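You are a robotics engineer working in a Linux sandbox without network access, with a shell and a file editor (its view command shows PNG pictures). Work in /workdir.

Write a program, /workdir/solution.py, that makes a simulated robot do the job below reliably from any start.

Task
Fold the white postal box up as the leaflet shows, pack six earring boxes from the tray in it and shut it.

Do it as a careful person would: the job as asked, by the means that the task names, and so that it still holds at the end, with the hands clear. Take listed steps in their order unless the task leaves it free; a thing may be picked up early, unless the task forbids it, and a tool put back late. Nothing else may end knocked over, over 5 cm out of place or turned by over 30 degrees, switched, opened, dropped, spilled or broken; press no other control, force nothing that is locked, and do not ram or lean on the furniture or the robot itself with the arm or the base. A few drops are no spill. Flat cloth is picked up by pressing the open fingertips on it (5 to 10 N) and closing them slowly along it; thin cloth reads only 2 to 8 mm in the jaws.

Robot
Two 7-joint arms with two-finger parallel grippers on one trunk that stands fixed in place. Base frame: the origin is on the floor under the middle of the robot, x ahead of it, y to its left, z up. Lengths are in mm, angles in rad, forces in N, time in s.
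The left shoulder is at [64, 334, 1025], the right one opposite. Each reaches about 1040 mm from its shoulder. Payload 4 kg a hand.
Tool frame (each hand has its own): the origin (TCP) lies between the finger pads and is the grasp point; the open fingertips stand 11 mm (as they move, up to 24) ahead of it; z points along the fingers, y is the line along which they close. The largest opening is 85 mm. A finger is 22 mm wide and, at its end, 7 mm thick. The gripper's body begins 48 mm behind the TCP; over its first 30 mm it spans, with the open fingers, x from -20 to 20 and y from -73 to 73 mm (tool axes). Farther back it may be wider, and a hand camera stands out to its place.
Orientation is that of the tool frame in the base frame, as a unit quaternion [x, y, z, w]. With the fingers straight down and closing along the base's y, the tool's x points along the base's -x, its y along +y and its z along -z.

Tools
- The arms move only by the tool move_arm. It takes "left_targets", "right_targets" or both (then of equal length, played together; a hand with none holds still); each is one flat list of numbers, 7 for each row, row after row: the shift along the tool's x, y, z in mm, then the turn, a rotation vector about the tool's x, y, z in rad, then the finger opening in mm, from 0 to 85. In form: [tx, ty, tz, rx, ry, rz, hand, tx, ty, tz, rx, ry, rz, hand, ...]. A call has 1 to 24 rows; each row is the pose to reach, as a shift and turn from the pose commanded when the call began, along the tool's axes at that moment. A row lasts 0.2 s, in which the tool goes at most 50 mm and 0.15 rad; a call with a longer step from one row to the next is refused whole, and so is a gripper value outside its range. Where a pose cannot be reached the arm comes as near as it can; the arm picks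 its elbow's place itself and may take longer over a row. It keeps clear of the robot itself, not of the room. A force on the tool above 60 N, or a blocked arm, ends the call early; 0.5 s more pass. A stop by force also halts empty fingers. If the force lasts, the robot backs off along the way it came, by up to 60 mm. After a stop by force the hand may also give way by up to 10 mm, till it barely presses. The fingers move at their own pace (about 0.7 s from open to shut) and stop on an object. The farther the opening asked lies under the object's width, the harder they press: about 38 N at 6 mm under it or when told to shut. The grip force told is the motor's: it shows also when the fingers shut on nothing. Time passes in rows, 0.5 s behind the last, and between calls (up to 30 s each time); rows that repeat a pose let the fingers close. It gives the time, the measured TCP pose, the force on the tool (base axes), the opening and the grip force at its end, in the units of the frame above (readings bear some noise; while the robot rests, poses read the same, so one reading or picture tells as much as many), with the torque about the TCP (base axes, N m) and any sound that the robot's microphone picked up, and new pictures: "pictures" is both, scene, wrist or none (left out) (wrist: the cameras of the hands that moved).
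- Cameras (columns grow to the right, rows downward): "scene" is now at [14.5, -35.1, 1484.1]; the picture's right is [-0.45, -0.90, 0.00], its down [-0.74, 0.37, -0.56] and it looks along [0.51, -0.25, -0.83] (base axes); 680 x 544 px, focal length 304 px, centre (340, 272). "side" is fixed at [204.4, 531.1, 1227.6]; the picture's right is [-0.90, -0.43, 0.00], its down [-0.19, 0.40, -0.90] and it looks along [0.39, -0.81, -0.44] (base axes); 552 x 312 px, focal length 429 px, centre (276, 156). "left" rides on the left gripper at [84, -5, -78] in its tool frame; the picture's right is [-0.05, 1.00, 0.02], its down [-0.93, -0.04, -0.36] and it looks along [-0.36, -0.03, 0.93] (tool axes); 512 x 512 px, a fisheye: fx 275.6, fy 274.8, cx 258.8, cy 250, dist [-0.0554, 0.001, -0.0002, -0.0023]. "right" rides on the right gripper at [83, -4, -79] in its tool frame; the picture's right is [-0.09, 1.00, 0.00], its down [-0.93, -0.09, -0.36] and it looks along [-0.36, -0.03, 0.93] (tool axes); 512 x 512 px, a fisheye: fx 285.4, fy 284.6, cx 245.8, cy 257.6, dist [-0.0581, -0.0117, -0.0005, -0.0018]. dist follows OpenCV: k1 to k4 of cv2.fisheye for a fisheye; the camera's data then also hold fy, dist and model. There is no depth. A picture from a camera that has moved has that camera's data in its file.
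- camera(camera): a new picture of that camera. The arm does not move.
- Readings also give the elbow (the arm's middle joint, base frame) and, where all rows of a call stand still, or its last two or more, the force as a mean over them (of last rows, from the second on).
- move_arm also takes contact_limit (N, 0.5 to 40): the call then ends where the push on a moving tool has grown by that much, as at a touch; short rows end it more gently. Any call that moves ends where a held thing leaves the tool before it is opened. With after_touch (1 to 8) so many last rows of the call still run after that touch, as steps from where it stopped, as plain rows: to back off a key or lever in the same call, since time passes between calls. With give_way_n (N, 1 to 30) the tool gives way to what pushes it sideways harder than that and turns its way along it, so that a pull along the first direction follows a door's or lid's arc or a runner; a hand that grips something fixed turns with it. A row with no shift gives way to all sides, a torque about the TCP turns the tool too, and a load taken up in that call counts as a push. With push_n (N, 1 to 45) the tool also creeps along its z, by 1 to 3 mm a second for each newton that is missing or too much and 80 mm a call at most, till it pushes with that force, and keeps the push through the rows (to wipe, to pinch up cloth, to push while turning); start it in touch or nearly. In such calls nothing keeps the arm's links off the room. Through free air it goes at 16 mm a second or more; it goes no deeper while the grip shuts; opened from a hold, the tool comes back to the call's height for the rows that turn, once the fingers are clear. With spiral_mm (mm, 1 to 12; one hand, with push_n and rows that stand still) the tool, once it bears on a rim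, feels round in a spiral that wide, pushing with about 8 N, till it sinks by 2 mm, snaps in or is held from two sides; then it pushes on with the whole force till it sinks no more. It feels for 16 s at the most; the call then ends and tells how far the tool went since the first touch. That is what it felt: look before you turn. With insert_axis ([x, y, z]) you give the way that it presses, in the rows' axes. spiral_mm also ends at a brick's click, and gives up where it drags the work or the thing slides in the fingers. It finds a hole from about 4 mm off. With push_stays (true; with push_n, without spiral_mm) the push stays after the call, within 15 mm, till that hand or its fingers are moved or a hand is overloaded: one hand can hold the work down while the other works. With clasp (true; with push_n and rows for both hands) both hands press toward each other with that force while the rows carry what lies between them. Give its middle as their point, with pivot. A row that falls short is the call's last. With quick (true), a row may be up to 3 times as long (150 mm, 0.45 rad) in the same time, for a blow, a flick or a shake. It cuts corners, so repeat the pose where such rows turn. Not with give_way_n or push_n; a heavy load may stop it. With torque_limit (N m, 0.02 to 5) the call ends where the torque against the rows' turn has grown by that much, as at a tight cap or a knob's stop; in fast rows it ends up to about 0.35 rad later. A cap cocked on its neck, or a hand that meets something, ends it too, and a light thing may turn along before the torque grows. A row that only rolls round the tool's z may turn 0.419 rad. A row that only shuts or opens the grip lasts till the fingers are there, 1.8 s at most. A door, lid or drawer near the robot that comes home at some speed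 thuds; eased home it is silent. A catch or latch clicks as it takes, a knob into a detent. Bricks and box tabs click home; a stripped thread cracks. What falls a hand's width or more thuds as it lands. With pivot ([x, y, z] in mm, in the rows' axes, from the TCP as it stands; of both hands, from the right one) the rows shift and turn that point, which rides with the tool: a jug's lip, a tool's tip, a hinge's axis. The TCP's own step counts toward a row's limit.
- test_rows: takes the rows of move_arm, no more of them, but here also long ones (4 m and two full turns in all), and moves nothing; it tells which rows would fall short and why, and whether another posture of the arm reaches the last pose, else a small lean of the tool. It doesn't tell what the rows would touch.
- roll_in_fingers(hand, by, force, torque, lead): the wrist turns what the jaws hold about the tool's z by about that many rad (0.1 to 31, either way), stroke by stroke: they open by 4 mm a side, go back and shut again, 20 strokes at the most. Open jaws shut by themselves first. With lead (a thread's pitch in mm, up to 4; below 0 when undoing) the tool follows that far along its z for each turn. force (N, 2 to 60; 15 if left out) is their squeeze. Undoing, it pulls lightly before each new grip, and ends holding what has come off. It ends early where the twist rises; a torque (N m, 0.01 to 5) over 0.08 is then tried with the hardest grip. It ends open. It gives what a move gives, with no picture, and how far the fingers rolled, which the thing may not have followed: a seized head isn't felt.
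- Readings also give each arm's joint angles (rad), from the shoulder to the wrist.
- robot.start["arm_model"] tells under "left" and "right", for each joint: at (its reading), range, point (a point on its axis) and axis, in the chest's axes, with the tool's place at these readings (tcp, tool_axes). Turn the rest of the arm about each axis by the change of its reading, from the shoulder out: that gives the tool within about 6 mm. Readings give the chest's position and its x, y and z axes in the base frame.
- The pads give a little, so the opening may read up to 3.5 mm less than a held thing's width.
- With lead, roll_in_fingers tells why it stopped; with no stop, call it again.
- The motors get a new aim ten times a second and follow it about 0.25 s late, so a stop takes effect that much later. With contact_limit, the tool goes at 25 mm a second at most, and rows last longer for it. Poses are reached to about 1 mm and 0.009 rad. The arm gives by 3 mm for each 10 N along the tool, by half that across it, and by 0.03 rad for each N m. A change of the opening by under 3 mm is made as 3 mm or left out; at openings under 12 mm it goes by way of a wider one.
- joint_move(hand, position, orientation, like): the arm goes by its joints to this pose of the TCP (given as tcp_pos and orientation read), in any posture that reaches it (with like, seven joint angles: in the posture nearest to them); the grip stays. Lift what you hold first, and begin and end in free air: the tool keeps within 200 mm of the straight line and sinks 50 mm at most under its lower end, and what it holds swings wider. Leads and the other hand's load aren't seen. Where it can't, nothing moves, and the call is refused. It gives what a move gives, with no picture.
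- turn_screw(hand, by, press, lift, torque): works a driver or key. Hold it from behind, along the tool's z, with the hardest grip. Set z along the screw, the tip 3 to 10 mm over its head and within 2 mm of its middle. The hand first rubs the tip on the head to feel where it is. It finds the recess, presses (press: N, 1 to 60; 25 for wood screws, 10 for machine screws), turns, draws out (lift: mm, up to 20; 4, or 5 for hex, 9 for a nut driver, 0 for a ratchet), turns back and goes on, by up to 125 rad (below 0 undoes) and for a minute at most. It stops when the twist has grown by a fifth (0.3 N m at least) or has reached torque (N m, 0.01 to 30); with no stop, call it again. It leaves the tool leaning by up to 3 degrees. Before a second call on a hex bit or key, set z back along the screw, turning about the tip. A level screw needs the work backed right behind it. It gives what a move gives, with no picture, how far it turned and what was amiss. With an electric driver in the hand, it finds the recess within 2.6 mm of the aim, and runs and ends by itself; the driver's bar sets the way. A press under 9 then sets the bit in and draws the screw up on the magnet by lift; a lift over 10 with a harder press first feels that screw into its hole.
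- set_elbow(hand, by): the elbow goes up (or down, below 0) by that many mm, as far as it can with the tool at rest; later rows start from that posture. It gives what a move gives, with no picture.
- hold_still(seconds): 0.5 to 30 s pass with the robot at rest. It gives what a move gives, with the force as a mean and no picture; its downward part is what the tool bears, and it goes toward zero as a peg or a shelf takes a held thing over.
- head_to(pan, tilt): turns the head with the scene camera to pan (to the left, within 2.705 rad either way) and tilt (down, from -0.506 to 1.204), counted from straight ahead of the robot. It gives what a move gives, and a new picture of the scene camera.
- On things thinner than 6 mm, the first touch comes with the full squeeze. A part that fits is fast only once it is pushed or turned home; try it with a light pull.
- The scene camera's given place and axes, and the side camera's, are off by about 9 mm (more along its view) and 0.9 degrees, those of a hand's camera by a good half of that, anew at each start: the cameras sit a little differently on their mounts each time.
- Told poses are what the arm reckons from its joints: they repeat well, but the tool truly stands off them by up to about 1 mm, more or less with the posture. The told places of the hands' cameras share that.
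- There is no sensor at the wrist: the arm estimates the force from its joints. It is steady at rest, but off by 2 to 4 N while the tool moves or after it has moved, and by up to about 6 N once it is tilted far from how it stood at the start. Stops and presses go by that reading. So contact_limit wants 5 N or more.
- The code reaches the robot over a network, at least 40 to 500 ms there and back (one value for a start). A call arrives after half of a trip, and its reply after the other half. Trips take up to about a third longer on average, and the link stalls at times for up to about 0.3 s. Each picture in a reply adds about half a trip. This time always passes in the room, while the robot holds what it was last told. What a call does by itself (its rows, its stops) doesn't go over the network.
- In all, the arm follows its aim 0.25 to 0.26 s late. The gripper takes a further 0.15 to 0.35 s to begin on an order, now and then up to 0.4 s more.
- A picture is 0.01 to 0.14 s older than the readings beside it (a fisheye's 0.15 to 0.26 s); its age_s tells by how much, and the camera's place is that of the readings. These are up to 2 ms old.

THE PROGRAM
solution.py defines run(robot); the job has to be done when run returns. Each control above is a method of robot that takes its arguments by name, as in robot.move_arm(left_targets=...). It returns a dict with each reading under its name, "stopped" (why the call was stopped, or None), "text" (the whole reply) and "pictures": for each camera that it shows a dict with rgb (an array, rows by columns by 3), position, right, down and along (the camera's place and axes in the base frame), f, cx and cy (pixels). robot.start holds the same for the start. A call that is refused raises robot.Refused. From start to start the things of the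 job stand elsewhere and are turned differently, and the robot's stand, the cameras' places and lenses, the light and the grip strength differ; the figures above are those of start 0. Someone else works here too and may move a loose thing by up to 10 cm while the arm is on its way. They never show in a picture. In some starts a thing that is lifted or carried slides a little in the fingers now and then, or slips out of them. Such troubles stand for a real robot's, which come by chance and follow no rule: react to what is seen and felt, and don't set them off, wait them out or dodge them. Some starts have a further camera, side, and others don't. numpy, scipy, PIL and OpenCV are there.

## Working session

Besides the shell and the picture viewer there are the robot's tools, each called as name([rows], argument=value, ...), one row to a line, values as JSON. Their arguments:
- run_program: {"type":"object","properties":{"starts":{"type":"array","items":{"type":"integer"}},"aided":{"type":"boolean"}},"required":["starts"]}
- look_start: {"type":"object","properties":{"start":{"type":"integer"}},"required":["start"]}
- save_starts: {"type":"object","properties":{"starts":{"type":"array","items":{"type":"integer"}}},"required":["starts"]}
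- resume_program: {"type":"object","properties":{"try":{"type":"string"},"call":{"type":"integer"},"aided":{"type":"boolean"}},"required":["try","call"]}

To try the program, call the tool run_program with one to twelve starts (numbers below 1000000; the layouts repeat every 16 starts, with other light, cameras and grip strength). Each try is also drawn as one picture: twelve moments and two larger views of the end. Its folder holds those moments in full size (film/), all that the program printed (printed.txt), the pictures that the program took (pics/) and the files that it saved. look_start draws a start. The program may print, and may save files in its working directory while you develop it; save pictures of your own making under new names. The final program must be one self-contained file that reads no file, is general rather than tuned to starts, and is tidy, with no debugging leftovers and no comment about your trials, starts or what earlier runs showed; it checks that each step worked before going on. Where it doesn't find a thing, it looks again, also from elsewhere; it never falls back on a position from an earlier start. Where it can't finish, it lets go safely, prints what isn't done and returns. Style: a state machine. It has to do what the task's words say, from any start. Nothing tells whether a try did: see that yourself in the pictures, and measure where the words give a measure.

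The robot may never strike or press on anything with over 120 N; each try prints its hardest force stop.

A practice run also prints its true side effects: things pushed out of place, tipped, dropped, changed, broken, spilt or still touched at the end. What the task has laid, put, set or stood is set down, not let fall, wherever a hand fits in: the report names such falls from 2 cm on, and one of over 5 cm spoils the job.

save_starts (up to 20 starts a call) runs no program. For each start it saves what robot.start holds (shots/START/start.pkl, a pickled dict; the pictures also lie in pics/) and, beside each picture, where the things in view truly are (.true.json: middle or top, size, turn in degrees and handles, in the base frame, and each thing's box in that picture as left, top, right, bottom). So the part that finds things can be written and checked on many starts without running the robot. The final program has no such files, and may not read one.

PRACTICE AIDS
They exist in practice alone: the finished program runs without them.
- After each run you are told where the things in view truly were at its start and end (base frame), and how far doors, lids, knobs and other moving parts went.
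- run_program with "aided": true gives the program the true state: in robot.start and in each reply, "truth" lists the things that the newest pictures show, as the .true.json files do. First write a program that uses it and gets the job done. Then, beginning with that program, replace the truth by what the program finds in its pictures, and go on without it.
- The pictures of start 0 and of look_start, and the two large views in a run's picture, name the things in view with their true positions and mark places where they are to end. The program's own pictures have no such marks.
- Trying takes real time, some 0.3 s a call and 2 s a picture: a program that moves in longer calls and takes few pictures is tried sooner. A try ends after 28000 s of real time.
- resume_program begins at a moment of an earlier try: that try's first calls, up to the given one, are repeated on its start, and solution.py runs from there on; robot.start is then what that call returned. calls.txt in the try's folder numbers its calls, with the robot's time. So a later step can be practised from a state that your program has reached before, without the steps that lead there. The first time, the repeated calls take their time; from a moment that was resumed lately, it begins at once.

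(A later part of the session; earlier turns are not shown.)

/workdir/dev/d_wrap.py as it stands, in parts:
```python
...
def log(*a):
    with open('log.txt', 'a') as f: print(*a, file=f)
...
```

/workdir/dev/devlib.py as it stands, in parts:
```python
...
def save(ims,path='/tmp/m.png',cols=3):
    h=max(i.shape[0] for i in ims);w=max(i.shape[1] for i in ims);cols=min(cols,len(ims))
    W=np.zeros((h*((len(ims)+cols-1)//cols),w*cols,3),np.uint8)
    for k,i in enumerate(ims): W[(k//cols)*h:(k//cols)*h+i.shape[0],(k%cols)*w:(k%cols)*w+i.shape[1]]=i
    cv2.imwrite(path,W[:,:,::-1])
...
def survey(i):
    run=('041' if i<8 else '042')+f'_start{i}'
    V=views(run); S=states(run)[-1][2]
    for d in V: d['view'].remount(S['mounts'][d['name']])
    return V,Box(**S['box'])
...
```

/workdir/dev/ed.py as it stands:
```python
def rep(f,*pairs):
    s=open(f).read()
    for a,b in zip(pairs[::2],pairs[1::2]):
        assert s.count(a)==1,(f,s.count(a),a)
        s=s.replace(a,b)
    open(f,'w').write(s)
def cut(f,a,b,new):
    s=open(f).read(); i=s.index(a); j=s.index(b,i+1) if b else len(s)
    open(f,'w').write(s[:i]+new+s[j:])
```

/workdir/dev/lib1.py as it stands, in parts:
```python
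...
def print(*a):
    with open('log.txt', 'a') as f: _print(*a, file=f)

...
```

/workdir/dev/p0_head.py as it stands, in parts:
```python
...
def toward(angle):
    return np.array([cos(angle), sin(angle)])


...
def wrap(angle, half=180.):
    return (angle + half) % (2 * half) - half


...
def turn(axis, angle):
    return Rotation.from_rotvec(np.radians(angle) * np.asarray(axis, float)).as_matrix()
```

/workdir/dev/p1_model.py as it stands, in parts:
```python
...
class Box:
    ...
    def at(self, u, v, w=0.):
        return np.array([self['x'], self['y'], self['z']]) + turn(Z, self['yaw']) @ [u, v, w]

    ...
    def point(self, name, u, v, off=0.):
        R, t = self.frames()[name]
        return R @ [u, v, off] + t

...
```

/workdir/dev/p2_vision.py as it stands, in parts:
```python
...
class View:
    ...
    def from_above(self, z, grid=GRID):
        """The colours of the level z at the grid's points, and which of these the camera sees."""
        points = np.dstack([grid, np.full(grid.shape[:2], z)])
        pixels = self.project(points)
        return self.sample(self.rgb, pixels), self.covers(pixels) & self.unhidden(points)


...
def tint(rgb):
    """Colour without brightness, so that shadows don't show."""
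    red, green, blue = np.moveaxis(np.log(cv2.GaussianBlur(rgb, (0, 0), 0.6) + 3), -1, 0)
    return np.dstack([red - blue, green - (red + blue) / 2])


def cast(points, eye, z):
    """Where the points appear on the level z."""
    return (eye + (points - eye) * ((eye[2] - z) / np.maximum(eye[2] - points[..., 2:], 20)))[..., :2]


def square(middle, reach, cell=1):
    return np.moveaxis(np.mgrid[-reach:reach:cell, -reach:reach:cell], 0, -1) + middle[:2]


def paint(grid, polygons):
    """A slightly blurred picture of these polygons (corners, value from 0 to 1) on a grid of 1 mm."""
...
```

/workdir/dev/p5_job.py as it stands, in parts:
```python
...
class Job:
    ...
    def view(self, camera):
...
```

View /tmp/m.png

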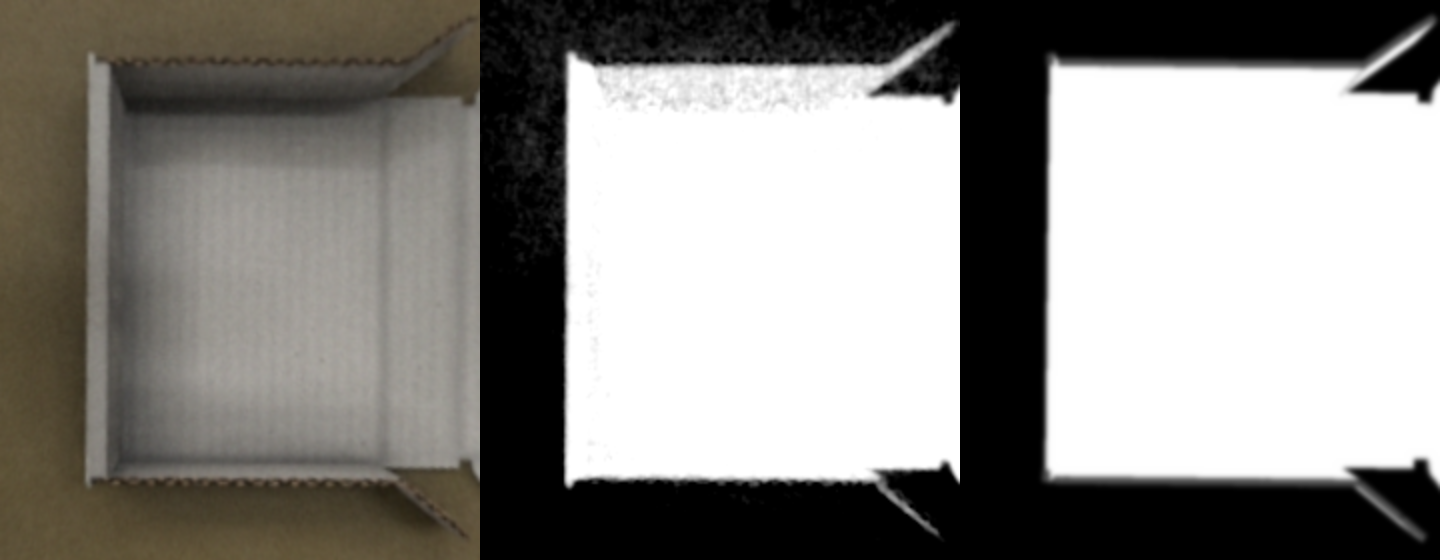

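```bash
cd /workdir/dev && cat > p3_t_cases.py <<'EOF'

# ---------------------------------------------------------------- the earring boxes
# An earring box is called a case here; its place is [x, y, yaw].

CASE_SIDE, CASE_HEIGHT = 39., 16.
TRAY_FLOOR, TRAY_RIM = 4., 11.


def case_outline(case, eye, top):
    """The case as it appears on the level of its top."""
    corners = np.array([[*(case[:2] + CASE_SIDE / math.sqrt(2) * toward(case[2] + angle)), z]
                        for angle in range(45, 360, 90) for z in (top, top - CASE_HEIGHT)])
    return cv2.convexHull(cast(corners, eye, top).astype(np.float32))[:, 0]


def blueness(view, white, top, grid):
    rgb, seen = view.from_above(top, grid)
    warm, green = np.moveaxis(tint(rgb) - white, -1, 0)
    return np.clip((-warm - np.abs(green) - 0.15) / 0.25, 0, 1).astype(np.float32) * seen, seen


def find_cases(view, white, top, grid):
    """The places of the cases on this grid, whose tops are at the given level."""
    blue, _ = blueness(view, white, top, grid)
    blue = cv2.morphologyEx(blue, cv2.MORPH_CLOSE, np.ones((5, 5)))
    yaws, scores = range(0, 90, 10), []
    for yaw in yaws:
        from_middle = np.abs(square(np.zeros(2), 36) @ turn(Z, yaw)[:2, :2]).max(2)
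        inside, around = from_middle < 19, (from_middle > 21) & (from_middle < 25)
        scores.append(cv2.filter2D(blue, -1, inside / inside.sum() - 0.6 * around / around.sum()))
    score, cases = np.max(scores, 0), []
    while score.max() > 0.55:
        best = np.unravel_index(score.argmax(), score.shape)
        cases.append(np.r_[grid[best], yaws[np.argmax([s[best] for s in scores])]])
        score[np.linalg.norm(grid - grid[best], axis=2) < 33] = 0
    return [fit_case(view, white, top, case, cases)[0] for case in cases]


def fit_case(view, white, top, case, cases):
    """Gives the case's exact place, and the share of its area by which the picture differs from that."""
    grid = square(case, 50)
    blue, seen = blueness(view, white, top, grid)
    others = paint(grid, [(case_outline(other, view.eye, top), 1) for other in cases if other is not case])

    def misfit(place):
        printed = np.abs((grid - place[:2]) @ turn(Z, place[2])[:2, :2]).max(2) < 14
        drawn = np.maximum(others, paint(grid, [(case_outline(place, view.eye, top), 1)]))
        return ((drawn - blue) ** 2)[seen & ~printed].sum() / CASE_SIDE ** 2

    simplex = np.vstack([case, case + np.diag([3, 3, 6])])
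    found = optimize.minimize(misfit, case, method='Nelder-Mead', options={'initial_simplex': simplex, 'xatol': 0.2, 'fatol': 1})
    return found.x, found.fun


def finger_prints(case, closing):
    """Points under the two fingers as they stand open about the case."""
    return np.array([case[:2] + out * toward(closing) + across * toward(closing + 90)
                     for out in (-33, -25, 25, 33) for across in (-11, 0, 11)])


def clearance(points, cases):
    """How far the points stay from these cases."""
    return min([np.abs((points - case[:2]) @ turn(Z, case[2])[:2, :2]).max(1).min() - CASE_SIDE / 2 for case in cases] + [99])


def from_rim(view, white, z, points):
    """How far the points stay from the outer edge of the tray, which is grey on the brown table."""
    grid = square(points.mean(0), 70)
    rgb, seen = view.from_above(z + TRAY_RIM, grid)
    brown = ndimage.binary_opening((tint(rgb) - white)[..., 0] > 0.2, iterations=3)
    edge = brown & ndimage.binary_dilation(~brown) & ndimage.binary_erosion(seen, iterations=5)
    return np.linalg.norm(grid[edge][:, None] - points, axis=2).min(initial=99)

EOF
cat > t3.py <<'EOF'
exec(open('/workdir/dev/devlib.py').read()); exec(open('p3_t_cases.py').read())
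ims=[]
for i in range(16):
    V,box=survey(i); E={}
    for d in V:
        for t in d['truth'] or []:
            if t['name']=='earring box': E[tuple(t['centre'])]=[*t['centre'][:2],t['yaw']]
    E=np.array(list(E.values()))
    out=[]
    for d in V[-4:]:
        v=d['view']; rgb,seen=v.from_above(box['z'],square(box.at(57,0),60,2)); white=np.median(tint(rgb)[seen],0)
        t=time.time(); C=find_cases(v,white,box['z']+20,square(np.array([500,-150.]),400))
        err=[]
        for c in C:
            e=E[np.linalg.norm(E[:,:2]-c[:2],axis=1).argmin()]; err.append([np.linalg.norm(c[:2]-e[:2]),abs(wrap(c[2]-e[2],45))])
        out.append(f"{d['name'][0]} {len(C)} {np.max(err,0).round(1) if C else ''}")
    g=square(E.mean(0),130); rgb,_=v.from_above(box['z']+11,g); w=tint(rgb)-white
    print(i,' | '.join(out),f'{time.time()-t:.1f}s',np.percentile(w[...,0],[3,25,35,60,90]), [round(from_rim(v,white,box['z'],finger_prints(c,c[2]))) for c in C])
EOF
python t3.py
```

```text
0 r 0  | r 0  | r 1 [7.1 1.5] | s 1 [7.6 2. ] 1.7s [-0.47 -0.    0.03  0.1   0.35] [16]
1 r 4 [4.2 7.7] | r 4 [ 3.1 18.6] | r 0  | s 4 [ 8.8 18.5] 1.9s [-0.42  0.    0.03  0.09  0.43] [4, 8, 0, 14]
2 r 4 [ 5.4 12.4] | r 4 [ 1.5 10.5] | r 0  | s 6 [ 6.5 16. ] 2.0s [-0.5  -0.01  0.    0.07  0.44] [1, 24, 34, 16, 7, 8]
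3 r 0  | r 0  | r 0  | s 1 [5.2 2.1] 1.7s [-0.45 -0.05  0.04  0.12  0.34] [21]
4 r 3 [11.9 17.2] | r 1 [1.7 2.5] | r 0  | s 5 [ 9.5 24.2] 1.9s [-0.4   0.01  0.06  0.21  0.45] [8, 2, 8, 18, 1]
5 r 2 [10.2 32.9] | r 2 [ 8.6 12. ] | r 0  | s 6 [ 8.2 37.8] 1.9s [-0.52  0.01  0.06  0.27  0.38] [8, 13, 4, 6, 3, 1]
6 r 0  | r 0  | r 0  | s 0  1.7s [-0.37  0.06  0.09  0.52  0.57] []
7 r 0  | r 0  | r 0  | s 6 [ 3.6 12.6] 2.0s [-0.54 -0.11 -0.    0.07  0.34] [7, 9, 37, 8, 0, 0]
8 r 0  | r 0  | r 0  | s 0  1.7s [-0.31  0.06  0.11  0.27  0.39] []
9 r 1 [ 2.7 17.2] | r 0  | r 0  | s 6 [ 6.9 17.4] 1.9s [-0.48 -0.05  0.04  0.13  0.56] [29, 7, 17, 2, 7, 12]
10 r 2 [ 7.4 25.5] | r 3 [193.9  44.2] | r 0  | s 4 [ 8.3 25.9] 1.8s [-0.43  0.    0.04  0.17  0.51] [1, 0, 2, 1]
11 r 0  | r 0  | r 0  | s 6 [11.1 35.1] 2.0s [-0.48  0.01  0.05  0.27  0.33] [7, 11, 4, 2, 11, 1]
12 r 0  | r 0  | r 0  | s 3 [338.3  40.3] 1.9s [-0.41  0.03  0.07  0.2   0.59] [16, 25, 35]
13 r 0  | r 0  | r 0  | s 7 [423.7  24.8] 2.1s [-0.5   0.05  0.07  0.41  0.47] [3, 1, 6, 3, 28, 2, 7]
14 r 0  | r 0  | r 0  | s 0  1.7s [-0.37  0.06  0.07  0.33  0.37] []
15 r 1 [ 8.3 12.1] | r 4 [15.7 22. ] | r 0  | s 0  1.7s [-0.41  0.04  0.06  0.45  0.53] []
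```

```bash
cd /workdir/dev && cat > t4.py <<'EOF'
exec(open('/workdir/dev/devlib.py').read()); exec(open('p3_t_cases.py').read())
ims=[]
for i,k in ((1,-4),(4,-4),(6,-1),(8,-1),(14,-1),(7,-1)):
    V,box=survey(i); E={}
    for d in V:
        for t in d['truth'] or []:
            if t['name']=='earring box': E[tuple(t['centre'])]=[*t['centre'][:2],t['yaw']]
    E=np.array(list(E.values()))
    v=V[k]['view']; rgb,seen=v.from_above(box['z'],square(box.at(57,0),60,2)); white=np.median(tint(rgb)[seen],0); W=np.median(rgb[seen],0)
    g=square(E.mean(0),130); rgb,_=v.from_above(box['z']+20,g); w=tint(rgb)-white
    print(i,W)
    grey=lambda a: np.dstack([np.clip(a,0,1)*255]*3).astype(np.uint8)
    ims.append(np.vstack([np.clip(rgb/W*255,0,255).astype(np.uint8),grey(0.5+w[...,0]),grey(1+np.log(rgb[...,0]/W[0]+0.01)/3)]))
save(ims,cols=6)
EOF
python t4.py
```

```text
1 [173.23 170.77 157.19]
4 [158.01 155.49 149.75]
6 [184.86 166.61 148.64]
8 [168.12 158.1  134.67]
14 [184.17 185.98 180.45]
7 [173.54 188.16 171.88]
```

View /tmp/m.png

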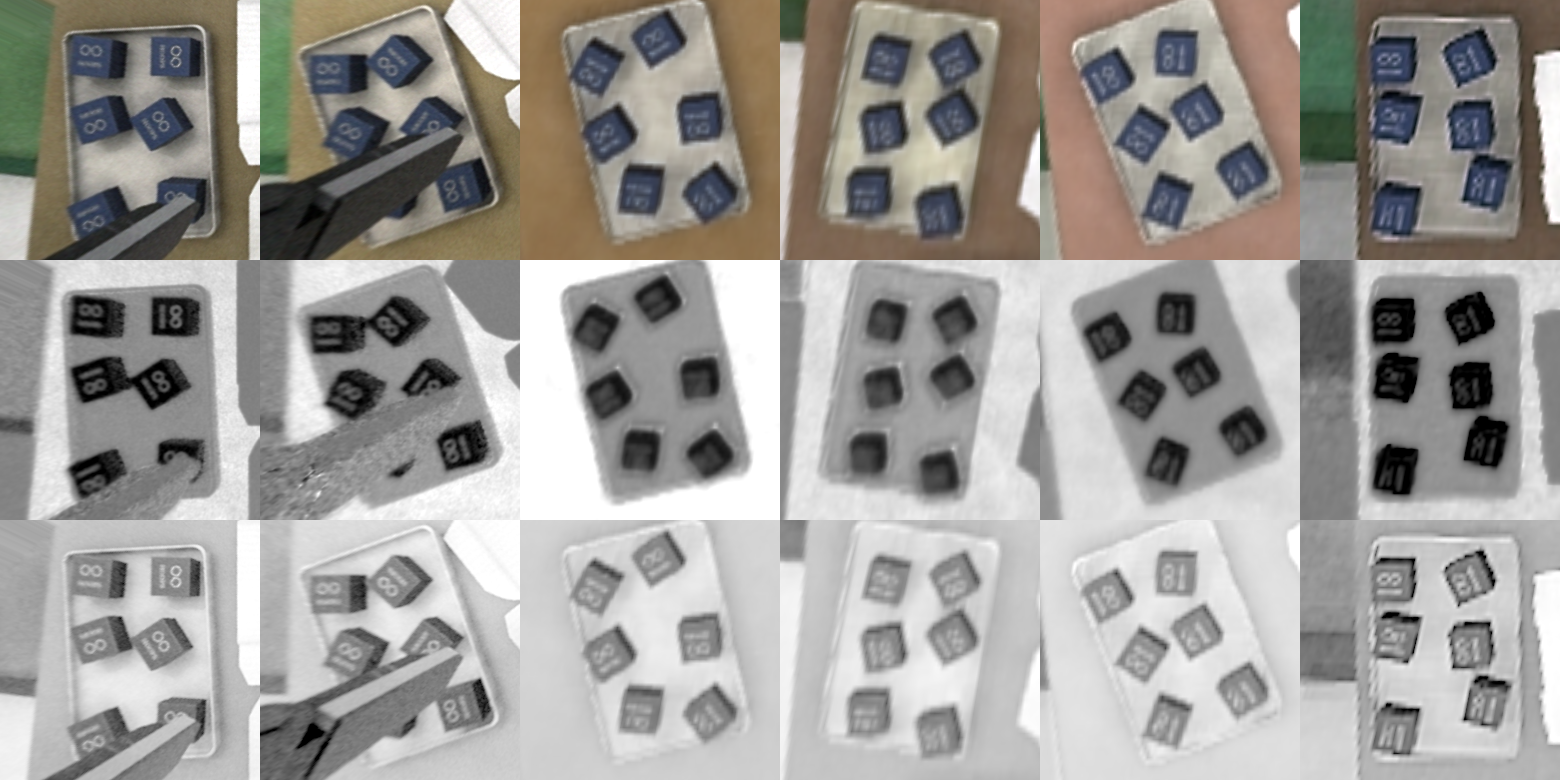

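```bash
cd /workdir/dev && python - <<'EOF'
from ed import *
cut('p3_t_cases.py','def blueness',None,'''def find_cases(view, white, top, grid):
    """The places of the cases on this grid, whose tops are about at the given level."""
    rgb, seen = view.from_above(top, grid)
    warm, green = np.moveaxis(tint(rgb) - white, -1, 0)
    blue = np.clip((-warm - np.abs(green) - 0.03) / 0.15, 0, 1) * seen
    from_middle = np.linalg.norm(square(np.zeros(2), 40), axis=2)
    inside, around = from_middle < 18, (from_middle > 30) & (from_middle < 38)
    score, cases = cv2.filter2D(blue, -1, inside / inside.sum() - around / around.sum()), []
    while score.max() > 0.42:
        cases.append(np.r_[grid.reshape(-1, 2)[score.argmax()], 0])
        score[np.linalg.norm(grid - cases[-1][:2], axis=2) < 35] = 0
    misfits = np.zeros(len(cases))
    for i in list(range(len(cases))) * 2:
        cases[i], misfits[i] = fit_case(view, top, cases[i], cases[:i] + cases[i + 1:])
    find_cases.debug = misfits  # dev
    return [case for case, misfit in zip(cases, misfits) if misfit < 0.3]


def fit_case(view, top, case, others):
    """Gives the case's exact place, and the share of its area by which the picture differs from that."""
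    grid = square(case, 42)
    rgb, seen = view.from_above(top, grid)
    red, from_middle = rgb[..., 0], np.linalg.norm(grid - case[:2], axis=2)
    own, ground = np.percentile(red[from_middle < 18], 40), np.percentile(red[from_middle > 30], 65)
    dark = np.clip(1.5 - 2.5 * (red - own) / max(ground - own, 0.5 * own + 1), 0, 1)
    seen &= (from_middle < 40) & (paint(grid, [(case_outline(other, view.eye, top), 1) for other in others]) < 0.1)

    def misfit(place):
        printed = np.abs((grid - place[:2]) @ turn(Z, place[2])[:2, :2]).max(2) < 14
        misses = (paint(grid, [(case_outline(place, view.eye, top), 1)]) - dark) ** 2
        return (misses * np.where(printed, 0.3, 1))[seen].sum() / CASE_SIDE ** 2

    case = min((np.r_[case[:2], yaw] for yaw in range(0, 90, 15)), key=misfit)
    options = {'initial_simplex': np.vstack([case, case + np.diag([3, 3, 6])]), 'xatol': 0.2, 'fatol': 1}
    found = optimize.minimize(misfit, case, method='Nelder-Mead', options=options)
    return found.x, found.fun


def finger_prints(point, closing, reaches=(25, 33)):
    """Points under the two fingers as they stand open about a case."""
    return np.array([point[:2] + s * reach * toward(closing) + across * toward(closing + 90)
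                     for s in (1, -1) for reach in reaches for across in (-11, -5, 0, 5, 11)])


def clearance(points, cases):
    """How far the points stay from these cases."""
    return min([np.abs((points - case[:2]) @ turn(Z, case[2])[:2, :2]).max(1).min() - CASE_SIDE / 2 for case in cases] + [99])

''')
rep('t3.py',"{np.max(err,0).round(1) if C else ''}","{np.max(err,0).round(1) if C else ''} {np.sort(find_cases.debug)[-3:]}",",np.percentile(w[...,0],[3,25,35,60,90]), [round(from_rim(v,white,box['z'],finger_prints(c,c[2]))) for c in C]","","V[-4:]","[V[-4],V[-1]]")
EOF
python t3.py
```

```text
0 r 6 [2.6 2.2] [0.06 0.1  0.19] | s 6 [2.6 4.1] [0.08 0.08 0.11] 1.9s
1 r 4 [2.7 3.3] [0.07 0.25 0.3 ] | s 6 [2.6 2.9] [0.09 0.1  0.11] 1.9s
2 r 4 [1.7 2.1] [0.06 0.09 0.09] | s 6 [1.6 1.5] [0.07 0.08 1.07] 2.1s
3 r 3 [2.  8.3] [0.04 0.07 0.14] | s 6 [2.4 1.1] [0.07 0.08 0.11] 1.9s
4 r 4 [2.9 6.5] [0.05 0.06 0.11] | s 6 [1.  3.2] [0.06 0.06 0.06] 1.9s
5 r 4 [1.5 3.2] [0.05 0.08 0.11] | s 6 [1.4 3. ] [0.06 0.07 0.08] 2.0s
6 r 1 [13.8 24. ] [0.01 0.31] | s 6 [2.5 2.6] [0.08 0.09 0.09] 1.9s
7 r 4 [2.4 9.1] [0.2  0.26 0.39] | s 5 [2.7 3. ] [0.33 0.46 0.81] 2.1s
8 r 4 [5.4 3.9] [0.13 0.15 0.24] | s 6 [6.2 4.1] [0.09 0.1  0.97] 2.0s
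9 r 2 [2.5 5. ] [0.03 0.11] | s 6 [2.  2.8] [0.07 0.1  0.12] 2.0s
10 r 2 [1.2 1.6] [0.22 0.33 0.38] | s 6 [2.9 0.8] [0.25 0.68 1.07] 2.1s
11 r 4 [1.9 6.4] [0.09 0.12 0.15] | s 6 [2.1 1.4] [0.06 0.07 0.08] 1.9s
12 r 3 [4.7 1.9] [0.01 0.01 0.08] | s 6 [4.3 3.9] [0.1  0.81 1.18] 2.2s
13 r 2 [1.8 0.4] [0.04 0.05] | s 6 [1.7 3. ] [0.12 0.13 1.08] 2.0s
14 r 4 [20.6 43.3] [0.06 0.12 0.13] | s 6 [2.3 1.7] [0.06 0.06 0.08] 1.9s
15 r 2 [2.7 5.2] [0.05 0.07] | s 6 [2.  1.9] [0.07 0.15 0.94] 2.1s
```

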